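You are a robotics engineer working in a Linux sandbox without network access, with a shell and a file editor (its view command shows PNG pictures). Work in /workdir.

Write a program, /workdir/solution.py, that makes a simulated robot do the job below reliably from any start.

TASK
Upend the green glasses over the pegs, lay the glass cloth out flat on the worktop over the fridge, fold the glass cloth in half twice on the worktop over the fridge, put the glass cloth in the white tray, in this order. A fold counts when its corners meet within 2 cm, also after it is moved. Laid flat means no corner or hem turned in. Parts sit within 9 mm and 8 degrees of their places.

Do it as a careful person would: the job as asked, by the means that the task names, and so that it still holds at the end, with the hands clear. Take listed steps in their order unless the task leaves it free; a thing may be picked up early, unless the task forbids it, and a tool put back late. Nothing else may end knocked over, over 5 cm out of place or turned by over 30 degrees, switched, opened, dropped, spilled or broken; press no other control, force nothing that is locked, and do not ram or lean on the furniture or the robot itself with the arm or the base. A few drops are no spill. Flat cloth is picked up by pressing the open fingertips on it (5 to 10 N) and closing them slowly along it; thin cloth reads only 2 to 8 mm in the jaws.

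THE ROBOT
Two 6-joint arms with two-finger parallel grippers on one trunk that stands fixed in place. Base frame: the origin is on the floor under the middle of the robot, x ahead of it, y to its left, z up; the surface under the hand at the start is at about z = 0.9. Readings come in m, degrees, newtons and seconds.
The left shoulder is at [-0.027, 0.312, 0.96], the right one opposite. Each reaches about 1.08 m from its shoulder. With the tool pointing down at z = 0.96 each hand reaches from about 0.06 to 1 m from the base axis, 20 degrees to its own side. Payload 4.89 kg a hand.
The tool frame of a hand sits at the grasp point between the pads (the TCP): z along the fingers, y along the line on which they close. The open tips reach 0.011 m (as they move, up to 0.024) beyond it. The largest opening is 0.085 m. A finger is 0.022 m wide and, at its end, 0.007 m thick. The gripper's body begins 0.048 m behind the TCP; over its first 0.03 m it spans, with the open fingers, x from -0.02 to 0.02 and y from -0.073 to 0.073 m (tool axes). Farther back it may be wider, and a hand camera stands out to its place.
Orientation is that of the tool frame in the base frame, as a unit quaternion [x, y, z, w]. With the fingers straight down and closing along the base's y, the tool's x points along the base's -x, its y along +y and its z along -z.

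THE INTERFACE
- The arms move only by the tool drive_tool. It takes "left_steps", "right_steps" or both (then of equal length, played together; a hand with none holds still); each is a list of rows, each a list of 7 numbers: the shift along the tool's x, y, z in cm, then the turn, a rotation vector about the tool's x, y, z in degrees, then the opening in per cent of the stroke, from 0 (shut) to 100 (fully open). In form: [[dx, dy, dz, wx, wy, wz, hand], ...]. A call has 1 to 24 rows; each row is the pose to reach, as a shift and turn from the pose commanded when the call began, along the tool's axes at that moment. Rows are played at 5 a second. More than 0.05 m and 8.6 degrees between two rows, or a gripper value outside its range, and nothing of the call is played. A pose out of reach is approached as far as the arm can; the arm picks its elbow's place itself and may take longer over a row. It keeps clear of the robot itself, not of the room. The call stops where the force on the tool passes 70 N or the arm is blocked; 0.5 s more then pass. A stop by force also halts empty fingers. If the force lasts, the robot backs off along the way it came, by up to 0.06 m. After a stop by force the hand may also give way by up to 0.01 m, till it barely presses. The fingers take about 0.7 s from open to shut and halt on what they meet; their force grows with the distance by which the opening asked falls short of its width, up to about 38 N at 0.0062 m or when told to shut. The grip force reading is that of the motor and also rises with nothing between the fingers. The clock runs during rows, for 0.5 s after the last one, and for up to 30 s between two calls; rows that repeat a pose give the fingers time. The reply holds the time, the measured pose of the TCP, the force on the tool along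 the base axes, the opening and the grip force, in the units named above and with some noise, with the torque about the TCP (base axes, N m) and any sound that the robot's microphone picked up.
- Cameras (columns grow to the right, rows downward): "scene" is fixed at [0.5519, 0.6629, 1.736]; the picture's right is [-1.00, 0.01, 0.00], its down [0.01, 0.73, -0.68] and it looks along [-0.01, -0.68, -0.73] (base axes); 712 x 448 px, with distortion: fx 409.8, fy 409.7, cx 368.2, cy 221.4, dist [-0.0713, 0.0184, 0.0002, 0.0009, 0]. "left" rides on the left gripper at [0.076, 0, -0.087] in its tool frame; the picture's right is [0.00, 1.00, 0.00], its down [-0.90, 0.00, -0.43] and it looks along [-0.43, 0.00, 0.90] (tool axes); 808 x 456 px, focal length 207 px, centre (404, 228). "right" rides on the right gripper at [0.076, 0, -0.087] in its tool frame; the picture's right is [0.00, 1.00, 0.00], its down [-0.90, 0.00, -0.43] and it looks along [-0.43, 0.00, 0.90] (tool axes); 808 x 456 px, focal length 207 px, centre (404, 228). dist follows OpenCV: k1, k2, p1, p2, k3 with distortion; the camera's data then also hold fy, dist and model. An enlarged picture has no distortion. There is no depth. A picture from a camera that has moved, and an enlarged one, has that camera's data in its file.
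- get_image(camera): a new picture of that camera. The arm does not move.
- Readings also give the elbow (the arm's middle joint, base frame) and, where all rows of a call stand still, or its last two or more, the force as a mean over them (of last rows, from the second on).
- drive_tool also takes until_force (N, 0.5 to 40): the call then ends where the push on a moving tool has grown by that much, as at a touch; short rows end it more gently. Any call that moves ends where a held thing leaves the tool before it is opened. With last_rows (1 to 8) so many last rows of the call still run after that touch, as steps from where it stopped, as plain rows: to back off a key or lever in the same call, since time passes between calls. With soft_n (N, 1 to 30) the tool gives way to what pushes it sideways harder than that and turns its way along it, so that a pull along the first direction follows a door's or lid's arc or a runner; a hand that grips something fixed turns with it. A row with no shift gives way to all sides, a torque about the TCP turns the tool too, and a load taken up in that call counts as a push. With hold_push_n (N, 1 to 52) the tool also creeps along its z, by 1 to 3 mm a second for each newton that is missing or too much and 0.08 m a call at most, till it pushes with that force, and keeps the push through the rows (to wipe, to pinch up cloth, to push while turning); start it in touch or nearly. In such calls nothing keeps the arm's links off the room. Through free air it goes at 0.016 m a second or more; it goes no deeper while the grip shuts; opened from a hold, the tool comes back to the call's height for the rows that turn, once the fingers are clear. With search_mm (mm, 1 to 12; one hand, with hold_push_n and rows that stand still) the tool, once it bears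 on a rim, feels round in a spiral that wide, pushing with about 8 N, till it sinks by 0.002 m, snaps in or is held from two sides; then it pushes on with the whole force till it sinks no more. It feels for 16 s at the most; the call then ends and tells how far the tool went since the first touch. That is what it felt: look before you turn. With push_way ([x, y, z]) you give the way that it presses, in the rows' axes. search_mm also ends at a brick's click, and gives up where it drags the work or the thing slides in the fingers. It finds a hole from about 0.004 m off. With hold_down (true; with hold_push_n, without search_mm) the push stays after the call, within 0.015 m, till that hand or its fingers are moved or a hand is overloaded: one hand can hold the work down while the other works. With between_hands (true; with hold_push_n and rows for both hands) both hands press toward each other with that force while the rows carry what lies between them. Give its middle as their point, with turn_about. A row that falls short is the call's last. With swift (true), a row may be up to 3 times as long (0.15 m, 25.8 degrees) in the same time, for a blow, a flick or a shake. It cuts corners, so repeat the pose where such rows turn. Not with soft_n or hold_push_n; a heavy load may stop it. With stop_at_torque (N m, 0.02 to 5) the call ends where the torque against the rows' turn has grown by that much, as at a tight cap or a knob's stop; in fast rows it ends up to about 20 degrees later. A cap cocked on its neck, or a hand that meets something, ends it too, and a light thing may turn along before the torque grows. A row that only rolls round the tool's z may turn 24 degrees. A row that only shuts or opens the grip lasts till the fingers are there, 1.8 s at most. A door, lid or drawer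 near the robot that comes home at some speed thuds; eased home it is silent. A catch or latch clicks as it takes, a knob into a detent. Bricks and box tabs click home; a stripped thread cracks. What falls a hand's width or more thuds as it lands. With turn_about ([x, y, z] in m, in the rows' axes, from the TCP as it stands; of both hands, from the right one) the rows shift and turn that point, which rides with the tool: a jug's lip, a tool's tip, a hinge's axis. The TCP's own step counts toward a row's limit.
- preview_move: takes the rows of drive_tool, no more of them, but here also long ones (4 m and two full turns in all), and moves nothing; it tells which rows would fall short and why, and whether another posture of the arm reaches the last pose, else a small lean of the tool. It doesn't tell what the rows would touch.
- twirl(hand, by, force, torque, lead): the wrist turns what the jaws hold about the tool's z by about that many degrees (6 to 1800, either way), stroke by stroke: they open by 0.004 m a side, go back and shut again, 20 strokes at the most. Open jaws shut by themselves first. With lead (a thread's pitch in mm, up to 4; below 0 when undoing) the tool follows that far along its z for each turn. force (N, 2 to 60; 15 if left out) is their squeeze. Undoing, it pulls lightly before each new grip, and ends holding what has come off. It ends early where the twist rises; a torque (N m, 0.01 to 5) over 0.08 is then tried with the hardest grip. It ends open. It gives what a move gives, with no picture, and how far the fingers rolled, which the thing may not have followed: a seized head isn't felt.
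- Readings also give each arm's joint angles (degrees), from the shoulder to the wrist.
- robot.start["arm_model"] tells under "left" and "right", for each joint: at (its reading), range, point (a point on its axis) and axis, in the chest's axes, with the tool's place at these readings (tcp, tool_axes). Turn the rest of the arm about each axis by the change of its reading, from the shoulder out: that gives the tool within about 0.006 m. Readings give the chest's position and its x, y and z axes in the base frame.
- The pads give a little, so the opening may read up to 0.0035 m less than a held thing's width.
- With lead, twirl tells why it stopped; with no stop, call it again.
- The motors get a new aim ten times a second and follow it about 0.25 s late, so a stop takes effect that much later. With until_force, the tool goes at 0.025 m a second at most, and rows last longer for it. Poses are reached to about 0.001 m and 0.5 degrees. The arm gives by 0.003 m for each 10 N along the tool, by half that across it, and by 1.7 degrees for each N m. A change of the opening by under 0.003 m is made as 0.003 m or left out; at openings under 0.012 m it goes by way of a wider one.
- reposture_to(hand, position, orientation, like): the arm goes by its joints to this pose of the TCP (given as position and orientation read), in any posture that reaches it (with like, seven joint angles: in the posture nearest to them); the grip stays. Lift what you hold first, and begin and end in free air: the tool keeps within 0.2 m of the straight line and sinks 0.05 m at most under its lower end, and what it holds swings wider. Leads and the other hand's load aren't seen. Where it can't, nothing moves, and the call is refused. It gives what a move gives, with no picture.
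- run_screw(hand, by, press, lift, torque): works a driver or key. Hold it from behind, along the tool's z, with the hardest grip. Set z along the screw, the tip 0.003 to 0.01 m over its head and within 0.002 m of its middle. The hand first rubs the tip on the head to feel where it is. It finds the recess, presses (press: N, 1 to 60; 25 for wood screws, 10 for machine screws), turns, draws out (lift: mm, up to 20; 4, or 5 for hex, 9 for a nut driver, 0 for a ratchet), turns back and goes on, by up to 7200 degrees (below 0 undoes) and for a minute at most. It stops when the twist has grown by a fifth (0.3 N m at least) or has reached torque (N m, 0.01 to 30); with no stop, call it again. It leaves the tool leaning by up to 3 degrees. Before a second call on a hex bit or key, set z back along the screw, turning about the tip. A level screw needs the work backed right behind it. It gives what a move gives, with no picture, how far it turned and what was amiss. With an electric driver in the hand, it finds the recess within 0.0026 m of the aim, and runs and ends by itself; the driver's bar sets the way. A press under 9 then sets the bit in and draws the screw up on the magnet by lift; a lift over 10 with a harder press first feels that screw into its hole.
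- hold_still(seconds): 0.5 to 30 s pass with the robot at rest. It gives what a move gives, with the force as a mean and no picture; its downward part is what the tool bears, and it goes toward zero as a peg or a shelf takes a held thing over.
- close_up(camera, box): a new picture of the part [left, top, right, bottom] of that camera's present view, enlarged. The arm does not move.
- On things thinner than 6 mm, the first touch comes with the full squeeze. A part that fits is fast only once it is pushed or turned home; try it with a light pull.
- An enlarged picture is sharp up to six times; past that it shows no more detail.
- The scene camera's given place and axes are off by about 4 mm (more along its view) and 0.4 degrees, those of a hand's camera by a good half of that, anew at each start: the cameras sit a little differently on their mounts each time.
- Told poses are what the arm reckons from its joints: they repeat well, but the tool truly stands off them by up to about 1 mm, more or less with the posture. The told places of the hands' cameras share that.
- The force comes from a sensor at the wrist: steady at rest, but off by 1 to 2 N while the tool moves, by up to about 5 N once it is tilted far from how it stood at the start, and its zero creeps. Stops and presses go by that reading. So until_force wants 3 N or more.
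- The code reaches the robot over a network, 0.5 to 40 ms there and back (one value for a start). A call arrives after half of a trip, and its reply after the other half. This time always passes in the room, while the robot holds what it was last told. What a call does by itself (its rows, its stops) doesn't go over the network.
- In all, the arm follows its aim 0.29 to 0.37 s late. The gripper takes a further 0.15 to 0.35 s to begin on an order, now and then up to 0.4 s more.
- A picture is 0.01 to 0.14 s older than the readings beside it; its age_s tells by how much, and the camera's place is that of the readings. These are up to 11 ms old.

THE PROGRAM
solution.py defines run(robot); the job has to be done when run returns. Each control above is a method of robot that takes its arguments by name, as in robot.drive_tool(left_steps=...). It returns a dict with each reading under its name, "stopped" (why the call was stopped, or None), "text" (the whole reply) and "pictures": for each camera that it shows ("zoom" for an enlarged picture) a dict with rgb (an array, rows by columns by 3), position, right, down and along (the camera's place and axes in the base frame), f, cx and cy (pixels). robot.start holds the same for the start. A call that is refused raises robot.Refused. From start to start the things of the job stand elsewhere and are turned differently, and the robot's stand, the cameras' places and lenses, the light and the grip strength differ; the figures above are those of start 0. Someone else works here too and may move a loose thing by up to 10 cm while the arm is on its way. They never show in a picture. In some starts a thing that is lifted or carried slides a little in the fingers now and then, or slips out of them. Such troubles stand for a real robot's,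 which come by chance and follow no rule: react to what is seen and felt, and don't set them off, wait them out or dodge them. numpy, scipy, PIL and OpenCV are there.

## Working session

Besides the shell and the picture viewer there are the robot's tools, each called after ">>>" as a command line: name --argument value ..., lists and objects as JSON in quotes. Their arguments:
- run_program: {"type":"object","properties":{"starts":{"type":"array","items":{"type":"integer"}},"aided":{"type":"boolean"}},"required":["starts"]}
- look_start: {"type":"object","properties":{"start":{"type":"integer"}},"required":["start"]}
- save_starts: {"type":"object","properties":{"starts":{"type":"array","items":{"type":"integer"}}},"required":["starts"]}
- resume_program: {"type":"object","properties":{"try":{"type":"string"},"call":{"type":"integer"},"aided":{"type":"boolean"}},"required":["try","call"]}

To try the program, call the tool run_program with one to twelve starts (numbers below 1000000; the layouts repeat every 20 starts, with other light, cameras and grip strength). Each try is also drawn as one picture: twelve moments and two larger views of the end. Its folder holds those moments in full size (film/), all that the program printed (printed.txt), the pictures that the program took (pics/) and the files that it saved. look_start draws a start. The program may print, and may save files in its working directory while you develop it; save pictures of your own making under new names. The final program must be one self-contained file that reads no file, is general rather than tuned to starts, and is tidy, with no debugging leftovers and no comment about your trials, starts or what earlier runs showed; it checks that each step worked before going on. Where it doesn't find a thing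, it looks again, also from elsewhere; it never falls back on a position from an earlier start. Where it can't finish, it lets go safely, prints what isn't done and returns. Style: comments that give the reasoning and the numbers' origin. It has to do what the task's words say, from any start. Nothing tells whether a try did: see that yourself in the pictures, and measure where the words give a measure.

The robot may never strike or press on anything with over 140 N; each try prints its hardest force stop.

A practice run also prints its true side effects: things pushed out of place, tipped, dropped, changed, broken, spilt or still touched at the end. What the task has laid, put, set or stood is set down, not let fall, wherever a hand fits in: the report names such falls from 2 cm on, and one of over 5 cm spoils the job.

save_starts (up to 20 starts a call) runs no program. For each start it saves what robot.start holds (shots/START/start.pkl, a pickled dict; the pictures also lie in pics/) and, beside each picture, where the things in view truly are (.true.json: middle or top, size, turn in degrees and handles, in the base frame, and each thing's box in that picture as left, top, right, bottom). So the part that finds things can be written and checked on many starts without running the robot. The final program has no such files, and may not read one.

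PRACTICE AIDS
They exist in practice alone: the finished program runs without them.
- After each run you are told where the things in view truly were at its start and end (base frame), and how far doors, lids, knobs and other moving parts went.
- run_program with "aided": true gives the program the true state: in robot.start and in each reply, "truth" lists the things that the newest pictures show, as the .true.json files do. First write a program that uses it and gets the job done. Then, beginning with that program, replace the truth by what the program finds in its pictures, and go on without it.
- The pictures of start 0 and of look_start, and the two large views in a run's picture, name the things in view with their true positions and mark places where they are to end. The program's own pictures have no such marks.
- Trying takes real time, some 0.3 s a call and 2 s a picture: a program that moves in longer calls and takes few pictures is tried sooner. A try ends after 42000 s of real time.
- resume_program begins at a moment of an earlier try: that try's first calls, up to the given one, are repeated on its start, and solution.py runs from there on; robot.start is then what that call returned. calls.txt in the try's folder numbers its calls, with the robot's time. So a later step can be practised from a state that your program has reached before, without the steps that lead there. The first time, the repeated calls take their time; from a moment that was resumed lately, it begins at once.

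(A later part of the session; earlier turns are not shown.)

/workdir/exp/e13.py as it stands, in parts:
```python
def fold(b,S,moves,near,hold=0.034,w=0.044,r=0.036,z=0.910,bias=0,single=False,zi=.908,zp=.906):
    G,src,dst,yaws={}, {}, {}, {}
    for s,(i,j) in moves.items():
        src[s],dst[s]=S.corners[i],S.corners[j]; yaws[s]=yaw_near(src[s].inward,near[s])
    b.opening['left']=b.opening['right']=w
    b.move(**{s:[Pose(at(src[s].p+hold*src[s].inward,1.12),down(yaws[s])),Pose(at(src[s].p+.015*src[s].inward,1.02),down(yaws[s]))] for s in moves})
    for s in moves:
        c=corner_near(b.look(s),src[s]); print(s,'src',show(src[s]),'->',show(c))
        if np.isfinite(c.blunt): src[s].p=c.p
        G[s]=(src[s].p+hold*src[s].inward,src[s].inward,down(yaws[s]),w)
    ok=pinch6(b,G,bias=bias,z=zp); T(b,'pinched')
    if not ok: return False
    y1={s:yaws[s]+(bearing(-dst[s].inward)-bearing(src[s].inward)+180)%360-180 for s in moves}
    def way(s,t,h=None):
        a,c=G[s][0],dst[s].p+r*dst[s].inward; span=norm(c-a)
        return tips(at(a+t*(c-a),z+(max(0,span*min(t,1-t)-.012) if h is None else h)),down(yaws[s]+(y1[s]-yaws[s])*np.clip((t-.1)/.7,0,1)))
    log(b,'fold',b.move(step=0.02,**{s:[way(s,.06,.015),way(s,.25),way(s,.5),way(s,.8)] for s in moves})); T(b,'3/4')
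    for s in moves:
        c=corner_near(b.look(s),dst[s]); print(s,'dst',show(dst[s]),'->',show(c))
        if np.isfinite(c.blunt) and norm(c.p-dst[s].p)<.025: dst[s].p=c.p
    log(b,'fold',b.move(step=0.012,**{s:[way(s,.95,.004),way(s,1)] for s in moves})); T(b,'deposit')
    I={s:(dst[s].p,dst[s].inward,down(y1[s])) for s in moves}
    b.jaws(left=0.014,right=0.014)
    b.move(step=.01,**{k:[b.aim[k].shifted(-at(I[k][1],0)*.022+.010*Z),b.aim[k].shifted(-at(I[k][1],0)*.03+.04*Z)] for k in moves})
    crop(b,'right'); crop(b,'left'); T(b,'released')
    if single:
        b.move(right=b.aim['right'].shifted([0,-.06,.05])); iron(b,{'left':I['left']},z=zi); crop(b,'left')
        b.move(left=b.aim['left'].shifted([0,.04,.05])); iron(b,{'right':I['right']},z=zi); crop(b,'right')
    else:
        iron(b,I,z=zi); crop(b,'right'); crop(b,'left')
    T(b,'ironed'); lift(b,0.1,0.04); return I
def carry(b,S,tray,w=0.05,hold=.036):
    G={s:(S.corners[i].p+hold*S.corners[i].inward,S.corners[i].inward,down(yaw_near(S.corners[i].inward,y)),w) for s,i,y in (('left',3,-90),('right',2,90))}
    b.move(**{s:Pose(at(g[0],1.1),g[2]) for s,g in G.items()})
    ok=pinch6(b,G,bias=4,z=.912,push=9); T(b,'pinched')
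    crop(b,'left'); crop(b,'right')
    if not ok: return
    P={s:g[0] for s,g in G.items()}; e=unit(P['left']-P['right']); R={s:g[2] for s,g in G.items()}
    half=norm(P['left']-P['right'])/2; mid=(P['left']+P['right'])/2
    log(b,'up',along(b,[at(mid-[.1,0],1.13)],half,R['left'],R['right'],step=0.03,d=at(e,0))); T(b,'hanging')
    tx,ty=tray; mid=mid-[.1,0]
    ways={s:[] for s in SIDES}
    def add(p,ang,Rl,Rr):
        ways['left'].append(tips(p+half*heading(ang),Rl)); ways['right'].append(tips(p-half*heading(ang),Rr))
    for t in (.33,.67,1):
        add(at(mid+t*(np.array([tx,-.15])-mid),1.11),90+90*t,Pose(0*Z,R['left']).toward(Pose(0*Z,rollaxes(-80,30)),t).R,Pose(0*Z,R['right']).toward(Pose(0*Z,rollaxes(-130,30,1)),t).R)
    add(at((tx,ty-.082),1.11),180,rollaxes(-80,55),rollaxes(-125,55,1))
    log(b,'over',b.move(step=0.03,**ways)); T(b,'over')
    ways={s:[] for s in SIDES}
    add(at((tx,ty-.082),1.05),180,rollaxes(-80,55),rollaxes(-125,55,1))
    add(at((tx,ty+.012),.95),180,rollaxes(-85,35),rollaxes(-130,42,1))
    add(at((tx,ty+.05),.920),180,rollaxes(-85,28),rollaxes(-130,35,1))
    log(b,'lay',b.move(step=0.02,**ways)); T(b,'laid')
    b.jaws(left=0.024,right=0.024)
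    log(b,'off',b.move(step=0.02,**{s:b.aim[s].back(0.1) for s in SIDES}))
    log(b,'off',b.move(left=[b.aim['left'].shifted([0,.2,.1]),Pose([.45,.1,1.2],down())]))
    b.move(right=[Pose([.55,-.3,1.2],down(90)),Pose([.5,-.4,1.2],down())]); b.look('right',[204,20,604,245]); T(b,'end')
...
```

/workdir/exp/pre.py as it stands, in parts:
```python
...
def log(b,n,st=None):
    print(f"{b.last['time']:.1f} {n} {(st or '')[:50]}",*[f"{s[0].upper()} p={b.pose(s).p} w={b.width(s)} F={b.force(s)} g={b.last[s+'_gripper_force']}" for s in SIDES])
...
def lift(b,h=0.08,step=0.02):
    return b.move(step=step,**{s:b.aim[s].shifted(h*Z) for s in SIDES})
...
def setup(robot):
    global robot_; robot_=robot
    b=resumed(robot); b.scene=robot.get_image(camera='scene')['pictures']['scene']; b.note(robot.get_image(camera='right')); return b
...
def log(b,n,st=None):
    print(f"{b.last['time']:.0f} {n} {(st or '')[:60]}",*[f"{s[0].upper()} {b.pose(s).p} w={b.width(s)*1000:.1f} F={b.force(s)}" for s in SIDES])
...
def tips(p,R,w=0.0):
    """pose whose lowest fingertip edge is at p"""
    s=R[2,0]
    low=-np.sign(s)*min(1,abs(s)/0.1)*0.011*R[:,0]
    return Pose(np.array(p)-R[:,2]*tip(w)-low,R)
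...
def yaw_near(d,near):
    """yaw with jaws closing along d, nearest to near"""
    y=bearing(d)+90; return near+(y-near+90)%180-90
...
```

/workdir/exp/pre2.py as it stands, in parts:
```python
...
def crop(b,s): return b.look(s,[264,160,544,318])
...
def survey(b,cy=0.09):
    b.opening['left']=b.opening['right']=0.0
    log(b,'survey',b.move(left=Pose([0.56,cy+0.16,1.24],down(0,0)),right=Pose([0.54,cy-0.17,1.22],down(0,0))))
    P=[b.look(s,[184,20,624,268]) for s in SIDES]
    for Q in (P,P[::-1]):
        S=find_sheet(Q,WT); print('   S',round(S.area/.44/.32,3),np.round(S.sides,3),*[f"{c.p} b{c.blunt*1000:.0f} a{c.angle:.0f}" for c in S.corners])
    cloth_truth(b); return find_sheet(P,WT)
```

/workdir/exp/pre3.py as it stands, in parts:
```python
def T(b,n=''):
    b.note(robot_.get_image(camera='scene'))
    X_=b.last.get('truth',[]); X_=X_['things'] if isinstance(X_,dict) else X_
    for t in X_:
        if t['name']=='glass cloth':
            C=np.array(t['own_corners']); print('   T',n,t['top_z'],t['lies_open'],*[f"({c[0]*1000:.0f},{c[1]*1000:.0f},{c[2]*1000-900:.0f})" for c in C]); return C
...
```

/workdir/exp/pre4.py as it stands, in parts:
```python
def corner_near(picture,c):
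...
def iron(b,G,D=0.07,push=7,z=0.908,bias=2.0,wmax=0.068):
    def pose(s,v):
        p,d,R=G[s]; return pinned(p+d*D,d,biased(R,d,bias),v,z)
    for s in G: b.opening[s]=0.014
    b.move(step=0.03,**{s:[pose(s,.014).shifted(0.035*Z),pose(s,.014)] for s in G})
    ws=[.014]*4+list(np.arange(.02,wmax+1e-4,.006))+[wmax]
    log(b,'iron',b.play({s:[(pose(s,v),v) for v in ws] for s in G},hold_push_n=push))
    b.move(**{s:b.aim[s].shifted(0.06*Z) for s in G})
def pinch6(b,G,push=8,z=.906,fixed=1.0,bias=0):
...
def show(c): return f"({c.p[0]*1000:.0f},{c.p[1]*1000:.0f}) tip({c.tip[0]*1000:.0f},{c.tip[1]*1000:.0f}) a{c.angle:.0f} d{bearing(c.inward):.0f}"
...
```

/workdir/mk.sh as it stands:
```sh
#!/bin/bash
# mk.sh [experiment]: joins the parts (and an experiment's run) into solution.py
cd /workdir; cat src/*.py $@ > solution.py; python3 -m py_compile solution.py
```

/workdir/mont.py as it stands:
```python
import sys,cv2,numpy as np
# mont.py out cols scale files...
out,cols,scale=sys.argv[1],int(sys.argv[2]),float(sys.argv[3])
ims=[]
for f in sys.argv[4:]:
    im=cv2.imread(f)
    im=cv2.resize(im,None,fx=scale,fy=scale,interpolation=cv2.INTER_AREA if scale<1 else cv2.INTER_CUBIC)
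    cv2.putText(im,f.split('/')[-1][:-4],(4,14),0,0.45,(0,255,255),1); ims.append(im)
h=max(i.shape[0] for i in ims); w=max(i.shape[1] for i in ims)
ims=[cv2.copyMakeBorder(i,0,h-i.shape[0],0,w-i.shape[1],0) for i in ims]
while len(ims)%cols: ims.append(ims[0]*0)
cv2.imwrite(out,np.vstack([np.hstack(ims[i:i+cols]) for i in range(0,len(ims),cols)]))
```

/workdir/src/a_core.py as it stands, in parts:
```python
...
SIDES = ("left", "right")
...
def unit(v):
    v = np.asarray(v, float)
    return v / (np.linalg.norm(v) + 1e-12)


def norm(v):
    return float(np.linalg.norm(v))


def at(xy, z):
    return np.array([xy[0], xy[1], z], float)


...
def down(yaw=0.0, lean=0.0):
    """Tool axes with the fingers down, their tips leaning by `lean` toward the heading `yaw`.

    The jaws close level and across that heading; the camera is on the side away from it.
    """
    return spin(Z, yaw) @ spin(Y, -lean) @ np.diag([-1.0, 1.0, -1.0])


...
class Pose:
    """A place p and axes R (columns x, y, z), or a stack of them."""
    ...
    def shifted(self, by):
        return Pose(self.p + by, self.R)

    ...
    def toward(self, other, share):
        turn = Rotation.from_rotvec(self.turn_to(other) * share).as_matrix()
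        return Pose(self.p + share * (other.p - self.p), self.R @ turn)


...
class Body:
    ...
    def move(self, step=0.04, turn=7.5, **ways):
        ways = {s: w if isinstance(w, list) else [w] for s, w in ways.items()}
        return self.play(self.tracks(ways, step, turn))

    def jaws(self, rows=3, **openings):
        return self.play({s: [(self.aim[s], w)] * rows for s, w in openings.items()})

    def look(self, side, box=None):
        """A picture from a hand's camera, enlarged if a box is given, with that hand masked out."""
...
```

View /workdir/v/m.png

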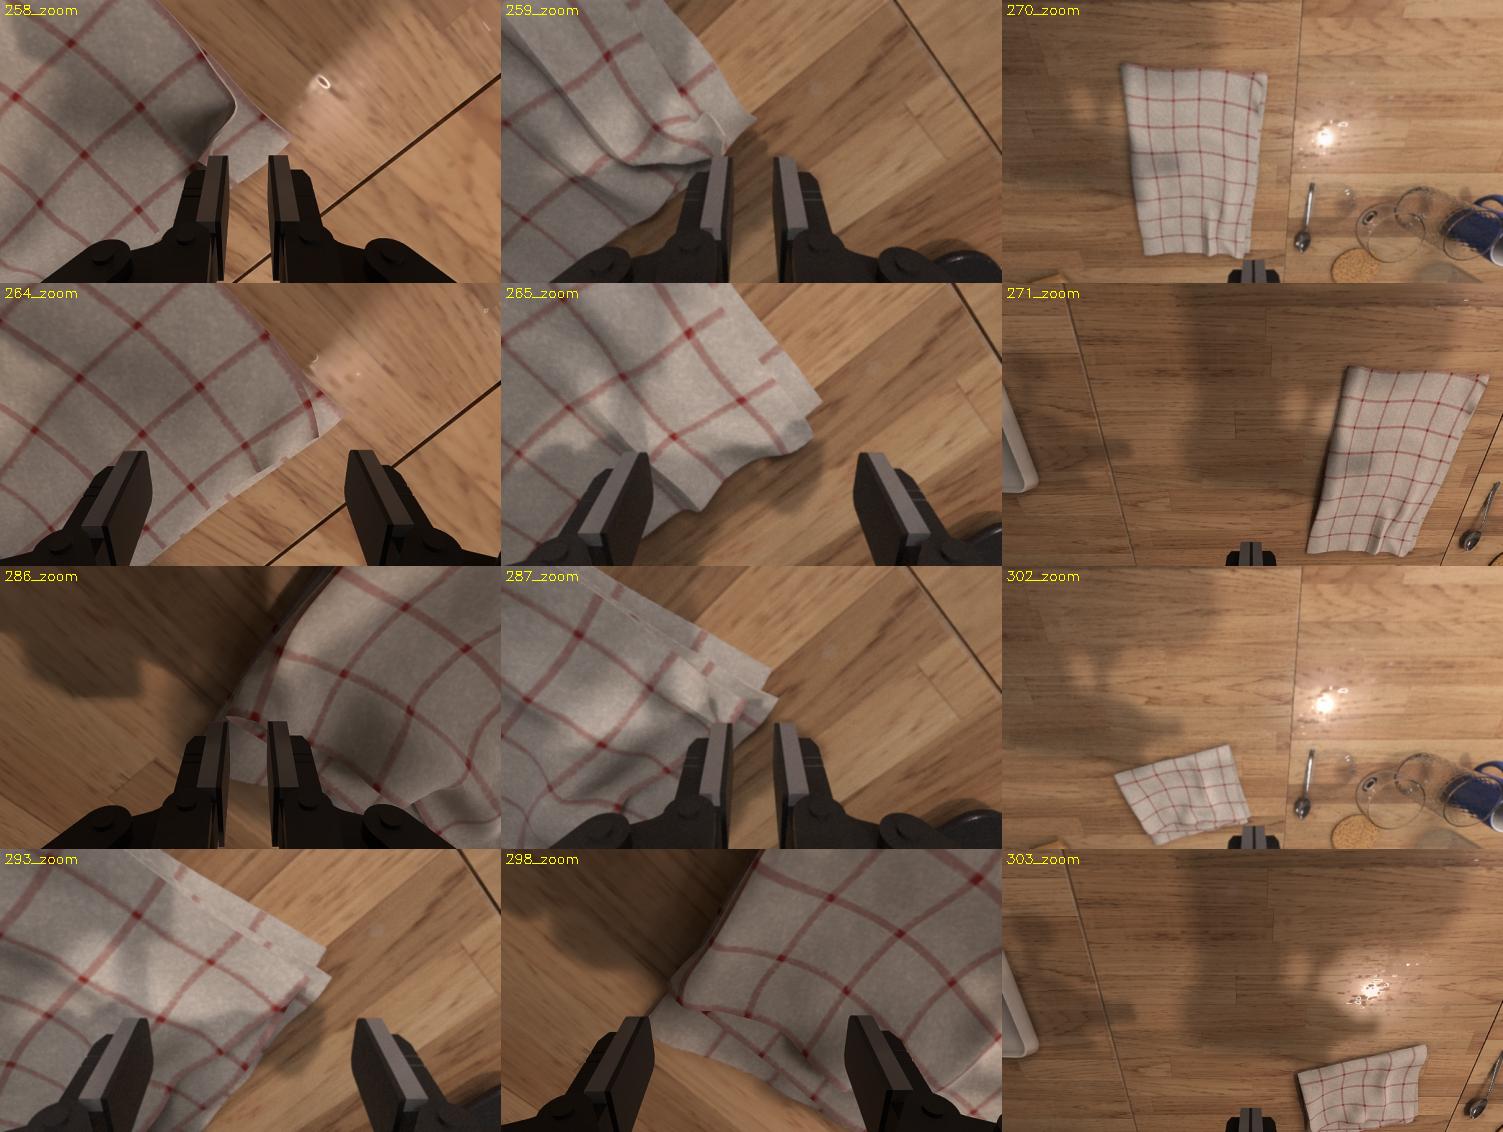

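```bash
cd /workdir && python3 - <<'EOF'
s=open('exp/e13.py').read()
s=s.replace("if np.isfinite(c.blunt): src[s].p=c.p","src[s].p=c.tip-.002*src[s].inward")
s=s.replace("if np.isfinite(c.blunt) and norm(c.p-dst[s].p)<.025: dst[s].p=c.p","if norm(c.tip-dst[s].p)<.03: dst[s].p=c.tip-.002*dst[s].inward")
s=s.replace("""    log(b,'fold',b.move(step=0.012,**{s:[way(s,.95,.004),way(s,1)] for s in moves})); T(b,'deposit')""",
"""    log(b,'fold',b.move(step=0.012,**{s:[way(s,.97,.008)] for s in moves})); T(b,'near')
    for s in moves:
        c=corner_near(b.look(s),dst[s]); print(s,'dst2',show(dst[s]),'->',show(c))
        if norm(c.tip-dst[s].p)<.025: dst[s].p=c.tip-.002*dst[s].inward
    log(b,'fold',b.move(step=0.012,**{s:[way(s,1)] for s in moves})); T(b,'deposit')""")
s=s.replace("""        b.move(left=b.aim['left'].shifted([0,.04,.05])); iron(b,{'right':I['right']},z=zi); crop(b,'right')""",
"""        b.move(left=b.aim['left'].shifted([0,.04,.05])); iron(b,{'right':I['right']},z=zi,bias=7); crop(b,'right')""")
s=s.replace("iron(b,I,z=zi)","iron(b,I,z=zi,bias=3)").replace("iron(b,{'left':I['left']},z=zi)","iron(b,{'left':I['left']},z=zi,bias=3)")
s=s.replace("r=0.036","r=0.034").replace("r=0.040","r=0.038")
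s=s.replace("""    b.move(**{s:Pose(at(g[0],1.1),g[2]) for s,g in G.items()})
    ok=pinch6(b,G,bias=4""","""    log(b,'hover',b.move(**{s:[Pose(at(g[0]-[.06,0],1.1),g[2]),Pose(at(g[0],1.02),g[2])] for s,g in G.items()}))
    c=corner_near(b.look('left'),S.corners[3]); print('src',show(S.corners[3]),'->',show(c)); G['left']=(c.tip+(hold-.002)*G['left'][1],*G['left'][1:])
    ok=pinch6(b,G,bias=4""")
open('exp/e14.py','w').write(s)
EOF
./mk.sh exp/pre.py exp/pre2.py exp/pre3.py exp/pre4.py exp/e14.py
```

```text
(no output)
```

>>> resume_program --try "runs/013_start0" --call 193 --aided true

```text
start 0: the program ran to its end; ended at 484 s after 97 calls; force stops 0; side effects: none; picture: runs/024_start0/film.png
truly, at the start (base frame, m): peg board middle [0.861, -0.254, 0.947], turned -72.0 degrees; green juice glass middle [0.638, -0.128, 0.97], turned -93.0 degrees; green juice glass middle [0.671, -0.285, 0.97], turned -112.0 degrees; green juice glass middle [0.689, -0.37, 0.97], turned -83.0 degrees; green juice glass middle [0.68, -0.442, 0.97], turned -90.0 degrees; green juice glass middle [0.675, -0.522, 0.97], turned -99.0 degrees; glass cloth middle [0.473, -0.271, 0.916], its own corners [[0.364, -0.347, 0.901], [0.594, -0.361, 0.903], [0.588, -0.199, 0.901], [0.357, -0.215, 0.901]], 28% lying open; worktop over the fridge top [0.57, 0.06, 0.9], turned -90.0 degrees; cloth tray top [0.454, -0.483, 0.904], turned -1.0 degrees; white tray middle [0.454, -0.483, 0.915], turned -1.0 degrees
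truly, at the end (base frame, m): peg board middle [0.86, -0.254, 0.947], turned -72.0 degrees; green juice glass middle [0.817, -0.118, 0.986], turned -147.0 degrees; green juice glass middle [0.838, -0.186, 0.986], turned -127.0 degrees; green juice glass middle [0.904, -0.384, 0.986], turned -27.0 degrees; green juice glass middle [0.883, -0.32, 0.986], turned 140.0 degrees; green juice glass middle [0.862, -0.252, 0.986], turned 161.0 degrees; glass cloth middle [0.444, -0.493, 0.919], its own corners [[0.362, -0.4, 0.912], [0.529, -0.466, 0.905], [0.348, -0.423, 0.918], [0.351, -0.428, 0.905]], 22% lying open; worktop over the fridge top [0.57, 0.06, 0.9], turned -90.0 degrees; cloth tray top [0.454, -0.483, 0.904], turned -1.0 degrees; white tray middle [0.454, -0.483, 0.915], turned -1.0 degrees
truly, parts that move: kitchen scale tare button slides from 0 (shut) to 2 (open) mm: -0 at the start, -0 to -0 on the way, -0 at the end; fridge wall switch turns from 0 (shut) to 14 (open) degrees: -0 at the start, -0 to -0 on the way, -0 at the end; kettle switch turns from 0 (shut) to 14 (open) degrees: 0 at the start, 0 to 0 on the way, 0 at the end; kettle lid turns from 0 (shut) to 82 (open) degrees: -0 at the start, -0 to -0 on the way, -0 at the end
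=[ 0.3  0.6 -0.5] R [0.702 0.112 0.942] w=2.7 F=[-0.2  1.   0.7]
   T near 0.939 0.26 (689,275,17) (697,267,39) (716,297,9) (720,301,1)
left dst2 (725,303) tip(721,300) a89 d-137 -> (719,303) tip(719,303) a90 d-137
right dst2 (738,85) tip(727,85) a86 d137 -> (753,90) tip(753,90) a90 d137
424 fold  L [0.693 0.277 0.936] w=2.0 F=[ 0.4 -0.1  2.2] R [0.726 0.114 0.936] w=2.7 F=[-1.5  0.9  3.7]
   T deposit 0.935 0.26 (692,275,11) (700,268,32) (716,299,5) (720,303,1)
   T released 0.954 0.27 (718,279,24) (739,275,4) (714,300,8) (718,304,1)
434 iron  L [0.693 0.278 0.921] w=68.3 F=[-0.8 -0.9  7. ] R [0.749 0.034 1.024] w=14.0 F=[0.1 0.7 0.3]
442 iron  L [0.693 0.318 1.029] w=67.5 F=[ 0.6  1.  -0.4] R [0.727 0.114 0.925] w=68.6 F=[-1.1  2.2  5.9]
   T ironed 0.923 0.28 (743,275,19) (756,263,2) (713,301,8) (716,305,1)
448 survey the right hand fell short L [0.559 0.308 1.238] w=0.0 F=[ 0.6  1.3 -0.8] R [ 0.537 -0.02   1.207] w=0.0 F=[0.4 0.4 0.4]
   S 0.264 [0.223 0.165 0.216 0.172] [0.58  0.287] b3 a84 [0.607 0.065] b3 a97 [0.772 0.067] b11 a78 [0.752 0.282] binf a132
   S 0.255 [0.211 0.164 0.216 0.162] [0.585 0.284] b-0 a84 [0.609 0.074] b-4 a102 [0.773 0.064] b14 a78 [0.746 0.278] b-6 a123
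   T 0.923 0.28 [0.743, 0.275, 0.919] [0.756, 0.263, 0.902] [0.713, 0.301, 0.908] [0.716, 0.305, 0.901]
451 hover  L [0.729 0.254 1.018] w=0.0 F=[-0.1  0.7 -0.5] R [0.744 0.09  1.021] w=0.0 F=[-0.4  0.4  0.1]
src (752,282) tip(752,282) a132 d-129 -> (716,306) tip(716,306) a90 d-129
456 pinch  L [0.696 0.281 0.926] w=3.5 F=[2.3 2.6 7. ] R [0.745 0.09  0.928] w=2.3 F=[ 2.4 -0.9  9. ]
   T pinched 0.935 0.26 (723,269,35) (752,262,1) (697,278,14) (697,280,2)
459 up  L [0.593 0.279 1.126] w=3.5 F=[-0.2 -0.2 -0.6] R [0.646 0.091 1.127] w=2.3 F=[-0.3  0.4  0.6]
   T hanging 1.119 0.2 (629,283,219) (688,150,42) (594,277,213) (595,279,200)
467 over  L [ 0.36  -0.544  1.121] w=3.5 F=[ 0.8  1.8 -2.4] R [ 0.556 -0.545  1.126] w=2.3 F=[2.8 2.5 1.9]
   T over 1.126 0.15 (374,-528,221) (511,-487,53) (362,-556,215) (364,-565,206)
471 lay  L [ 0.357 -0.422  0.939] w=3.5 F=[ 0.   1.3 -1.1] R [ 0.551 -0.42   0.943] w=2.3 F=[1.9 0.9 1.8]
   T laid 0.961 0.21 (371,-401,24) (527,-465,5) (358,-429,28) (358,-434,16)
474 off  L [ 0.353 -0.374  1.027] w=24.6 F=[ 0.5  1.9 -0.9] R [ 0.589 -0.375  1.024] w=23.8 F=[1.7 0.9 1.4]
478 off  L [0.449 0.1   1.196] w=24.6 F=[ 0.5  0.6 -1.1] R [ 0.589 -0.376  1.023] w=23.8 F=[1.7 1.2 1.7]
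   T end 0.955 0.22 (362,-400,12) (529,-466,5) (348,-423,18) (351,-428,5)
```

```bash
cd /workdir; cut -c1-150 runs/024_start0/printed.txt | grep -v "^   S" | grep -v survey| head -42;  cd runs/024_start0/pics; ls *zoom.png | tr '\n' ' '
```

```text
   T 0.91 0.99 [0.415, 0.318, 0.901] [0.42, -0.112, 0.901] [0.725, -0.12, 0.907] [0.723, 0.305, 0.901]
left src (722,-128) tip(725,-126) a86 d131 -> (724,-126) tip(724,-121) a88 d132
right src (411,-109) tip(418,-113) a98 d43 -> (417,-104) tip(420,-114) a111 d41
377 pinch  L [ 0.704 -0.099  0.925] w=2.0 F=[ 1.9 -0.8  9.1] R [ 0.444 -0.092  0.926] w=2.3 F=[-1.2 -1.6  6.7]
   T pinched 0.913 0.97 (417,313,1) (440,-92,0) (701,-101,8) (723,301,1)
384 fold  L [0.702 0.209 0.995] w=2.0 F=[-0.7  0.6  0. ] R [0.439 0.218 0.997] w=2.7 F=[1.1 0.1 0.3]
   T 3/4 0.98 0.54 (417,316,1) (441,212,67) (699,211,78) (723,298,1)
left dst (726,309) tip(719,304) a89 d-132 -> (726,305) tip(721,301) a93 d-133
right dst (415,321) tip(414,318) a87 d-47 -> (425,315) tip(421,312) a94 d-52
386 fold  L [0.697 0.268 0.939] w=2.0 F=[ 0.2  1.1 -0.4] R [0.441 0.277 0.938] w=2.7 F=[ 0.1 -0.4  0.2]
   T near 0.923 0.52 (417,320,1) (443,271,8) (694,270,22) (723,298,1)
left dst2 (722,303) tip(719,304) a89 d-132 -> (722,300) tip(722,300) a90 d-132
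right dst2 (419,313) tip(414,318) a87 d-47 -> (421,316) tip(421,316) a90 d-47
387 fold  L [0.698 0.278 0.931] w=2.0 F=[ 0.3  1.3 -0.2] R [0.442 0.291 0.931] w=2.7 F=[ 0.5 -0.7  0.8]
   T deposit 0.922 0.51 (418,328,1) (443,285,3) (695,280,14) (723,298,1)
   T released 0.917 0.51 (418,328,1) (441,284,15) (706,293,12) (723,299,1)
396 iron  L [0.698 0.274 0.919] w=69.0 F=[-0.6 -0.4  5.8] R [0.445 0.29  0.921] w=68.3 F=[ 1.1 -1.   5.7]
   T ironed 0.916 0.51 (419,328,1) (423,308,16) (721,295,10) (726,298,1)
   T 0.916 0.51 [0.419, 0.328, 0.901] [0.423, 0.308, 0.916] [0.721, 0.295, 0.91] [0.726, 0.298, 0.901]
left src (420,329) tip(419,325) a93 d-54 -> (427,333) tip(423,330) a96 d-55
right src (405,109) tip(405,113) a92 d40 -> (410,119) tip(408,119) a90 d39
415 pinch  L [0.444 0.304 0.926] w=2.7 F=[-1.1  3.4  9.4] R [0.433 0.142 0.927] w=2.7 F=[-1.8 -1.2  8.7]
   T pinched 0.921 0.49 (445,305,1) (433,296,21) (720,295,10) (726,299,1)
420 fold  L [0.649 0.278 0.974] w=2.0 F=[ 0.   0.7 -0.7] R [0.647 0.12  0.975] w=2.7 F=[-0.5  0.4  0.2]
   T 3/4 0.97 0.28 (648,277,48) (656,269,70) (719,296,10) (724,299,1)
left dst (728,300) tip(721,300) a89 d-137 -> (723,301) tip(723,301) a90 d-137
right dst (727,88) tip(727,85) a86 d137 -> (752,87) tip(736,87) a58 d151
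422 fold  L [0.689 0.276 0.943] w=2.0 F=[ 0.3  0.6 -0.5] R [0.702 0.112 0.942] w=2.7 F=[-0.2  1.   0.7]
   T near 0.939 0.26 (689,275,17) (697,267,39) (716,297,9) (720,301,1)
left dst2 (725,303) tip(721,300) a89 d-137 -> (719,303) tip(719,303) a90 d-137
right dst2 (738,85) tip(727,85) a86 d137 -> (753,90) tip(753,90) a90 d137
424 fold  L [0.693 0.277 0.936] w=2.0 F=[ 0.4 -0.1  2.2] R [0.726 0.114 0.936] w=2.7 F=[-1.5  0.9  3.7]
   T deposit 0.935 0.26 (692,275,11) (700,268,32) (716,299,5) (720,303,1)
   T released 0.954 0.27 (718,279,24) (739,275,4) (714,300,8) (718,304,1)
434 iron  L [0.693 0.278 0.921] w=68.3 F=[-0.8 -0.9  7. ] R [0.749 0.034 1.024] w=14.0 F=[0.1 0.7 0.3]
442 iron  L [0.693 0.318 1.029] w=67.5 F=[ 0.6  1.  -0.4] R [0.727 0.114 0.925] w=68.6 F=[-1.1  2.2  5.9]
   T ironed 0.923 0.28 (743,275,19) (756,263,2) (713,301,8) (716,305,1)
   T 0.923 0.28 [0.743, 0.275, 0.919] [0.756, 0.263, 0.902] [0.713, 0.301, 0.908] [0.716, 0.305, 0.901]
451 hover  L [0.729 0.254 1.018] w=0.0 F=[-0.1  0.7 -0.5] R [0.744 0.09  1.021] w=0.0 F=[-0.4  0.4  0.1]
src (752,282) tip(752,282) a132 d-129 -> (716,306) tip(716,306) a90 d-129
456 pinch  L [0.696 0.281 0.926] w=3.5 F=[2.3 2.6 7. ] R [0.745 0.09  0.928] w=2.3 F=[ 2.4 -0.9  9. ]
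   T pinched 0.935 0.26 (723,269,35) (752,262,1) (697,278,14) (697,280,2)
235_zoom.png 239_zoom.png 240_zoom.png 262_zoom.png 263_zoom.png 268_zoom.png 269_zoom.png 274_zoom.png 275_zoom.png 294_zoom.png 295_zoom.png 301_zoom.png 306_zoom.png 310_zoom.png 311_zoom.png 317_zoom.png 318_zoom.png 331_zoom.png 
```

```bash
cd /workdir/runs/024_start0/pics; ls *left.png | tr '\n' ' '; python3 - <<'EOF'
import cv2,glob
for f in sorted(glob.glob('*left.png')):
    im=cv2.imread(f)[110:335,204:604]; cv2.imwrite('/workdir/v/c_'+f,cv2.resize(im,(808,456),interpolation=cv2.INTER_CUBIC))
EOF
L=($(ls *left.png)); python3 /workdir/mont.py /workdir/v/m.png 3 0.62 262_zoom.png 268_zoom.png 274_zoom.png /workdir/v/c_${L[3]} /workdir/v/c_${L[4]} /workdir/v/c_${L[5]} 295_zoom.png 301_zoom.png 310_zoom.png 317_zoom.png 318_zoom.png 331_zoom.png
```

```text
244_left.png 252_left.png 256_left.png 277_left.png 284_left.png 288_left.png 313_left.png 
```

View /workdir/v/m.png

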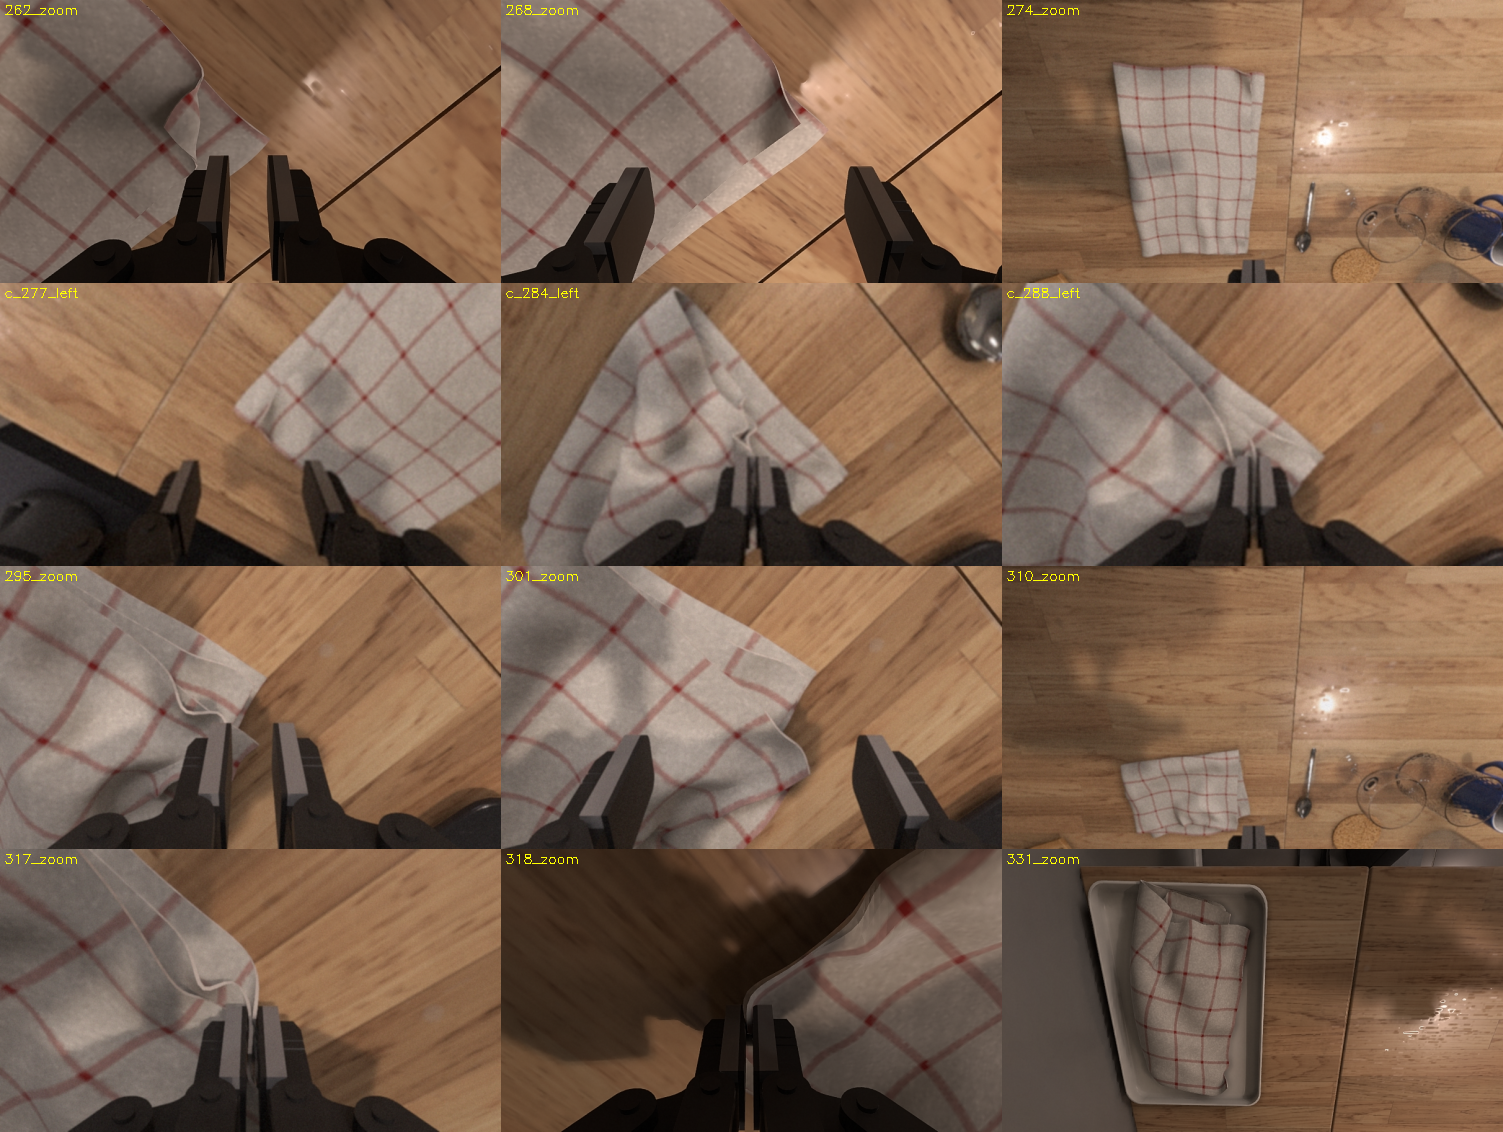

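```bash
cd /workdir
cat > exp/e15.py <<'EOF'
def tipof(b,s,c,most=.03):
    n=corner_near(b.look(s),c); print(s,'look',show(c),'->',show(n))
    if norm(n.tip-c.p)<most: c.p=n.tip-.002*c.inward
def fold(b,S,moves,near,hold=0.032,w=0.044,r=0.034,z=0.910,bias=0,single=False,zi=.908,zp=.906,inset=.014):
    src={s:S.corners[i] for s,(i,j) in moves.items()}; dst={s:S.corners[j] for s,(i,j) in moves.items()}
    def frame(E,other):
        e=unit(E['left'].p-E['right'].p); n=np.array([-e[1],e[0]]); n*=np.sign(n@(other['left'].p-E['left'].p))
        return n,dict(left=-e,right=e)
    n,side=frame(src,dst); R={s:down(yaw_near(n,near[s])) for s in SIDES}
    b.opening['left']=b.opening['right']=w
    log(b,'hover',b.move(**{s:[Pose(at(src[s].p+.03*src[s].inward,1.12),R[s]),Pose(at(src[s].p+.02*src[s].inward,1.02),R[s])] for s in moves}))
    for s in moves: tipof(b,s,src[s])
    G={s:(src[s].p+hold*n+inset*side[s],n,R[s],w) for s in SIDES}
    ok=pinch6(b,G,bias=bias,z=zp); T(b,'pinched')
    crop(b,'right'); crop(b,'left')
    if not ok: return False
    span0=norm(G['left'][0]-G['right'][0])
    def ends():
        n1,side1=frame(dst,src); P={s:dst[s].p+r*n1+inset*side1[s] for s in SIDES}
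        over=max(0,norm(P['left']-P['right'])-span0)
        return {s:(P[s]+side1[s]*over*((s=='right') if single else .5),n1,down(yaw_near(n1,near[s]))) for s in SIDES}
    def way(s,t,h=None):
        a,(c,_,R1)=G[s][0],ends()[s]; span=norm(c-a)
        return tips(at(a+t*(c-a),z+(max(0,span*min(t,1-t)-.008) if h is None else h)),Pose(0*Z,R[s]).toward(Pose(0*Z,R1),t).R)
    log(b,'fold',b.move(step=0.02,**{s:[way(s,.06,.015),way(s,.25),way(s,.5),way(s,.8)] for s in moves})); T(b,'3/4')
    for s in moves: tipof(b,s,dst[s])
    log(b,'fold',b.move(step=0.012,**{s:[way(s,.97,.008)] for s in moves})); T(b,'near')
    for s in moves: tipof(b,s,dst[s],.02)
    log(b,'fold',b.move(step=0.012,**{s:[way(s,1)] for s in moves})); T(b,'deposit')
    I={s:(p-r*d,d,R1) for s,(p,d,R1) in ends().items()}
    b.jaws(left=0.014,right=0.014)
    b.move(step=.01,**{k:[b.aim[k].shifted(-at(I[k][1],0)*.026+.004*Z),b.aim[k].shifted(-at(I[k][1],0)*.034+.04*Z)] for k in moves})
    crop(b,'right'); crop(b,'left'); T(b,'released')
    iron(b,I,z=zi,bias=3,D=.062); crop(b,'right'); crop(b,'left')
    T(b,'ironed'); lift(b,0.1,0.04); return I
def run(robot):
    b=setup(robot)
    S=survey(b)
    b.move(right=Pose([0.44,-0.1,1.15],down()))
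    b.move(left=Pose([0.68,0.1,1.15],down()))
    if not fold(b,S,dict(left=(2,3),right=(1,0)),dict(left=0,right=0)): return
    b.move(right=Pose([0.44,-0.1,1.2],down()))
    S=survey(b,0.12)
    if not fold(b,S,dict(left=(3,0),right=(2,1)),dict(left=-90,right=90),hold=0.036,r=0.038,w=0.05,z=0.914,bias=2.2,single=True,zi=.914,zp=.908,inset=.018): return
    S=survey(b,0.12)
EOF
./mk.sh exp/pre.py exp/pre2.py exp/pre3.py exp/pre4.py exp/e15.py
```

```text
(no output)
```

>>> resume_program --try "runs/013_start0" --call 193 --aided true

```text
start 0: the program ran to its end; ended at 435 s after 74 calls; force stops 0; side effects: none; picture: runs/025_start0/film.png
truly, at the start (base frame, m): peg board middle [0.861, -0.254, 0.947], turned -72.0 degrees; green juice glass middle [0.638, -0.128, 0.97], turned -93.0 degrees; green juice glass middle [0.671, -0.285, 0.97], turned -112.0 degrees; green juice glass middle [0.689, -0.37, 0.97], turned -83.0 degrees; green juice glass middle [0.68, -0.442, 0.97], turned -90.0 degrees; green juice glass middle [0.675, -0.522, 0.97], turned -99.0 degrees; glass cloth middle [0.473, -0.271, 0.916], its own corners [[0.364, -0.347, 0.901], [0.594, -0.361, 0.903], [0.588, -0.199, 0.901], [0.357, -0.215, 0.901]], 28% lying open; worktop over the fridge top [0.57, 0.06, 0.9], turned -90.0 degrees; cloth tray top [0.454, -0.483, 0.904], turned -1.0 degrees; white tray middle [0.454, -0.483, 0.915], turned -1.0 degrees
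truly, at the end (base frame, m): peg board middle [0.86, -0.254, 0.947], turned -72.0 degrees; green juice glass middle [0.817, -0.118, 0.986], turned -147.0 degrees; green juice glass middle [0.838, -0.186, 0.986], turned -127.0 degrees; green juice glass middle [0.904, -0.384, 0.986], turned -27.0 degrees; green juice glass middle [0.883, -0.32, 0.986], turned 140.0 degrees; green juice glass middle [0.862, -0.252, 0.986], turned 161.0 degrees; glass cloth middle [0.459, 0.234, 0.905], its own corners [[0.409, 0.357, 0.901], [0.402, 0.337, 0.903], [0.393, 0.346, 0.905], [0.403, 0.335, 0.923]], 27% lying open; worktop over the fridge top [0.57, 0.06, 0.9], turned -90.0 degrees; cloth tray top [0.454, -0.483, 0.904], turned -1.0 degrees; small wine glass middle [0.62, 0.495, 0.976], turned -90.0 degrees; teaspoon middle [0.65, 0.415, 0.907], turned -4.0 degrees; dimpled highball glass middle [0.625, 0.61, 0.968], turned -70.0 degrees; kitchen scale tare button middle [0.864, 0.205, 0.919], slid to -0.0 (shut 0.0, open 0.002)
truly, parts that move: kitchen scale tare button slides from 0 (shut) to 2 (open) mm: -0 at the start, -0 to -0 on the way, -0 at the end; fridge wall switch turns from 0 (shut) to 14 (open) degrees: -0 at the start, -0 to -0 on the way, -0 at the end; kettle switch turns from 0 (shut) to 14 (open) degrees: 0 at the start, 0 to 0 on the way, 0 at the end
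 T ironed 0.921 0.52 (422,358,1) (416,331,21) (718,295,8) (723,293,1)
402 survey  L [0.56  0.278 1.238] w=0.0 F=[-0.1  1.  -0.6] R [ 0.54  -0.05   1.215] w=0.0 F=[-0.3  0.2  0.3]
   S 0.495 [0.228 0.321 0.219 0.316] [0.418 0.363] b5 a91 [0.383 0.138] b2 a92 [0.699 0.082] b-1 a85 [0.727 0.299] b8 a86
   S 0.481 [0.222 0.319 0.224 0.319] [0.413 0.366] b10 a82 [0.389 0.145] b-2 a95 [0.701 0.078] b1 a84 [0.725 0.301] b7 a85
   T 0.921 0.52 [0.422, 0.358, 0.901] [0.416, 0.331, 0.921] [0.718, 0.295, 0.908] [0.723, 0.293, 0.901]
407 hover  L [0.712 0.287 1.018] w=50.3 F=[-0.4  0.2 -0.5] R [0.687 0.099 1.016] w=49.5 F=[-0.1  0.4  0.3]
left look (727,299) tip(721,295) a86 d-142 -> (724,298) tip(724,296) a98 d-142
right look (699,82) tip(699,81) a85 d129 -> (703,81) tip(702,81) a86 d127
412 pinch  L [0.689 0.284 0.926] w=3.5 F=[2.2 1.3 7. ] R [0.671 0.103 0.927] w=10.1 F=[2.  0.2 6.7]
   T pinched 0.931 0.48 (424,358,1) (419,330,21) (690,298,31) (688,284,1)
417 fold  L [0.499 0.33  0.975] w=3.5 F=[ 0.9  1.  -1.1] R [0.473 0.147 0.976] w=10.1 F=[0.3 0.6 0.7]
   T 3/4 0.98 0.28 (417,358,1) (413,330,21) (500,343,80) (499,329,51)
left look (418,363) tip(421,359) a91 d-59 -> (427,362) tip(419,360) a106 d-62
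right look (383,138) tip(382,143) a92 d37 -> (391,147) tip(391,147) a168 d37
419 fold  L [0.459 0.338 0.944] w=3.5 F=[ 0.3  0.8 -0.8] R [0.436 0.157 0.942] w=10.1 F=[0.4 0.6 0.5]
   T near 0.949 0.27 (412,359,1) (409,331,20) (460,352,49) (460,338,20)
left look (418,362) tip(421,359) a91 d-59 -> (426,363) tip(414,361) a108 d-63
right look (390,146) tip(382,143) a92 d37 -> (341,180) tip(341,180) a90 d37
420 fold  L [0.448 0.341 0.936] w=3.5 F=[1.1 0.9 0.2] R [0.429 0.16  0.934] w=10.1 F=[0.4 0.5 1.1]
   T deposit 0.941 0.26 (407,360,1) (404,333,20) (448,354,41) (448,341,12)
   T released 0.967 0.25 (407,360,1) (400,340,4) (393,355,7) (415,338,19)
429 iron  L [0.439 0.342 0.921] w=68.6 F=[1.9 0.2 5.6] R [0.42  0.16  0.923] w=68.6 F=[1.6 0.7 5.2]
   T ironed 0.927 0.27 (409,357,1) (402,337,3) (393,346,5) (403,335,23)
435 survey  L [0.561 0.278 1.236] w=0.0 F=[-0.1  2.  -0.8] R [ 0.541 -0.05   1.218] w=0.0 F=[-0.2  0.7  0.2]
   S 0.255 [0.225 0.159 0.218 0.16 ] [0.393 0.362] b10 a90 [0.36  0.139] b1 a93 [0.518 0.121] b-1 a101 [0.551 0.336] b3 a87
   S 0.249 [0.217 0.16  0.209 0.166] [0.389 0.363] b13 a84 [0.365 0.147] b-3 a97 [0.524 0.127] b-0 a103 [0.552 0.334] b-2 a87
   T 0.927 0.27 [0.409, 0.357, 0.901] [0.402, 0.337, 0.903] [0.393, 0.346, 0.905] [0.403, 0.335, 0.923]
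```

```bash
cd /workdir; cut -c1-130 runs/025_start0/printed.txt | grep -v "^   S" | grep -v survey| head -22;  cd runs/025_start0/pics; F=($(ls *zoom.png)); python3 /workdir/mont.py /workdir/v/m.png 4 0.48 ${F[3]} ${F[5]} ${F[7]} ${F[9]} ${F[4]} ${F[6]} ${F[8]} ${F[10]} ${F[11]} ${F[13]} ${F[15]} ${F[17]} ${F[12]} ${F[14]} ${F[16]} ${F[18]}
```

```text
   T 0.91 0.99 [0.415, 0.318, 0.901] [0.42, -0.112, 0.901] [0.725, -0.12, 0.907] [0.723, 0.305, 0.901]
369 hover the left hand fell short L [ 0.704 -0.093  1.12 ] w=44.5 F=[ 0.4  1.3 -1.2] R [ 0.433 -0.09   1.119] w=44.5 F=[0.1 0.4 0
left look (722,-128) tip(725,-126) a86 d131 -> (723,-124) tip(724,-120) a90 d131
right look (411,-109) tip(418,-113) a98 d43 -> (419,-107) tip(422,-115) a109 d43
375 pinch  L [ 0.713 -0.089  0.925] w=2.7 F=[-0.2 -2.1  8.9] R [ 0.438 -0.084  0.926] w=2.7 F=[ 0.1 -1.6  7.1]
   T pinched 0.929 0.94 (415,314,1) (424,-93,0) (718,-89,29) (721,303,1)
381 fold  L [0.709 0.204 0.996] w=2.0 F=[-0.4  1.2 -0.5] R [0.432 0.213 0.998] w=2.7 F=[0.5 0.1 0.4]
   T 3/4 1.001 0.53 (416,321,1) (423,207,63) (715,203,101) (721,298,1)
left look (726,309) tip(719,304) a89 d-132 -> (724,304) tip(717,302) a93 d-133
right look (415,321) tip(414,318) a87 d-47 -> (420,318) tip(419,317) a91 d-50
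383 fold  L [0.704 0.261 0.939] w=2.0 F=[ 0.4  0.8 -0.3] R [0.429 0.273 0.939] w=2.7 F=[0.5 0.  0.6]
   T near 0.944 0.52 (417,337,1) (419,267,5) (709,260,44) (721,295,1)
left look (718,304) tip(719,304) a89 d-132 -> (718,299) tip(718,299) a90 d-132
right look (417,318) tip(414,318) a87 d-47 -> (424,334) tip(420,333) a94 d-55
385 fold  L [0.703 0.269 0.931] w=2.0 F=[ 0.5  0.8 -0.7] R [0.428 0.299 0.931] w=2.7 F=[ 0.7 -0.3  0.5]
   T deposit 0.936 0.51 (421,357,1) (418,289,3) (708,268,36) (721,294,1)
   T released 0.919 0.52 (421,358,1) (427,298,19) (715,296,15) (722,293,1)
394 iron  L [0.703 0.274 0.92 ] w=68.6 F=[ 0.1 -0.7  6.3] R [0.429 0.303 0.922] w=67.9 F=[-0.4 -1.   6.7]
   T ironed 0.921 0.52 (422,358,1) (416,331,21) (718,295,8) (723,293,1)
   T 0.921 0.52 [0.422, 0.358, 0.901] [0.416, 0.331, 0.921] [0.718, 0.295, 0.908] [0.723, 0.293, 0.901]
407 hover  L [0.712 0.287 1.018] w=50.3 F=[-0.4  0.2 -0.5] R [0.687 0.099 1.016] w=49.5 F=[-0.1  0.4  0.3]
left look (727,299) tip(721,295) a86 d-142 -> (724,298) tip(724,296) a98 d-142
```

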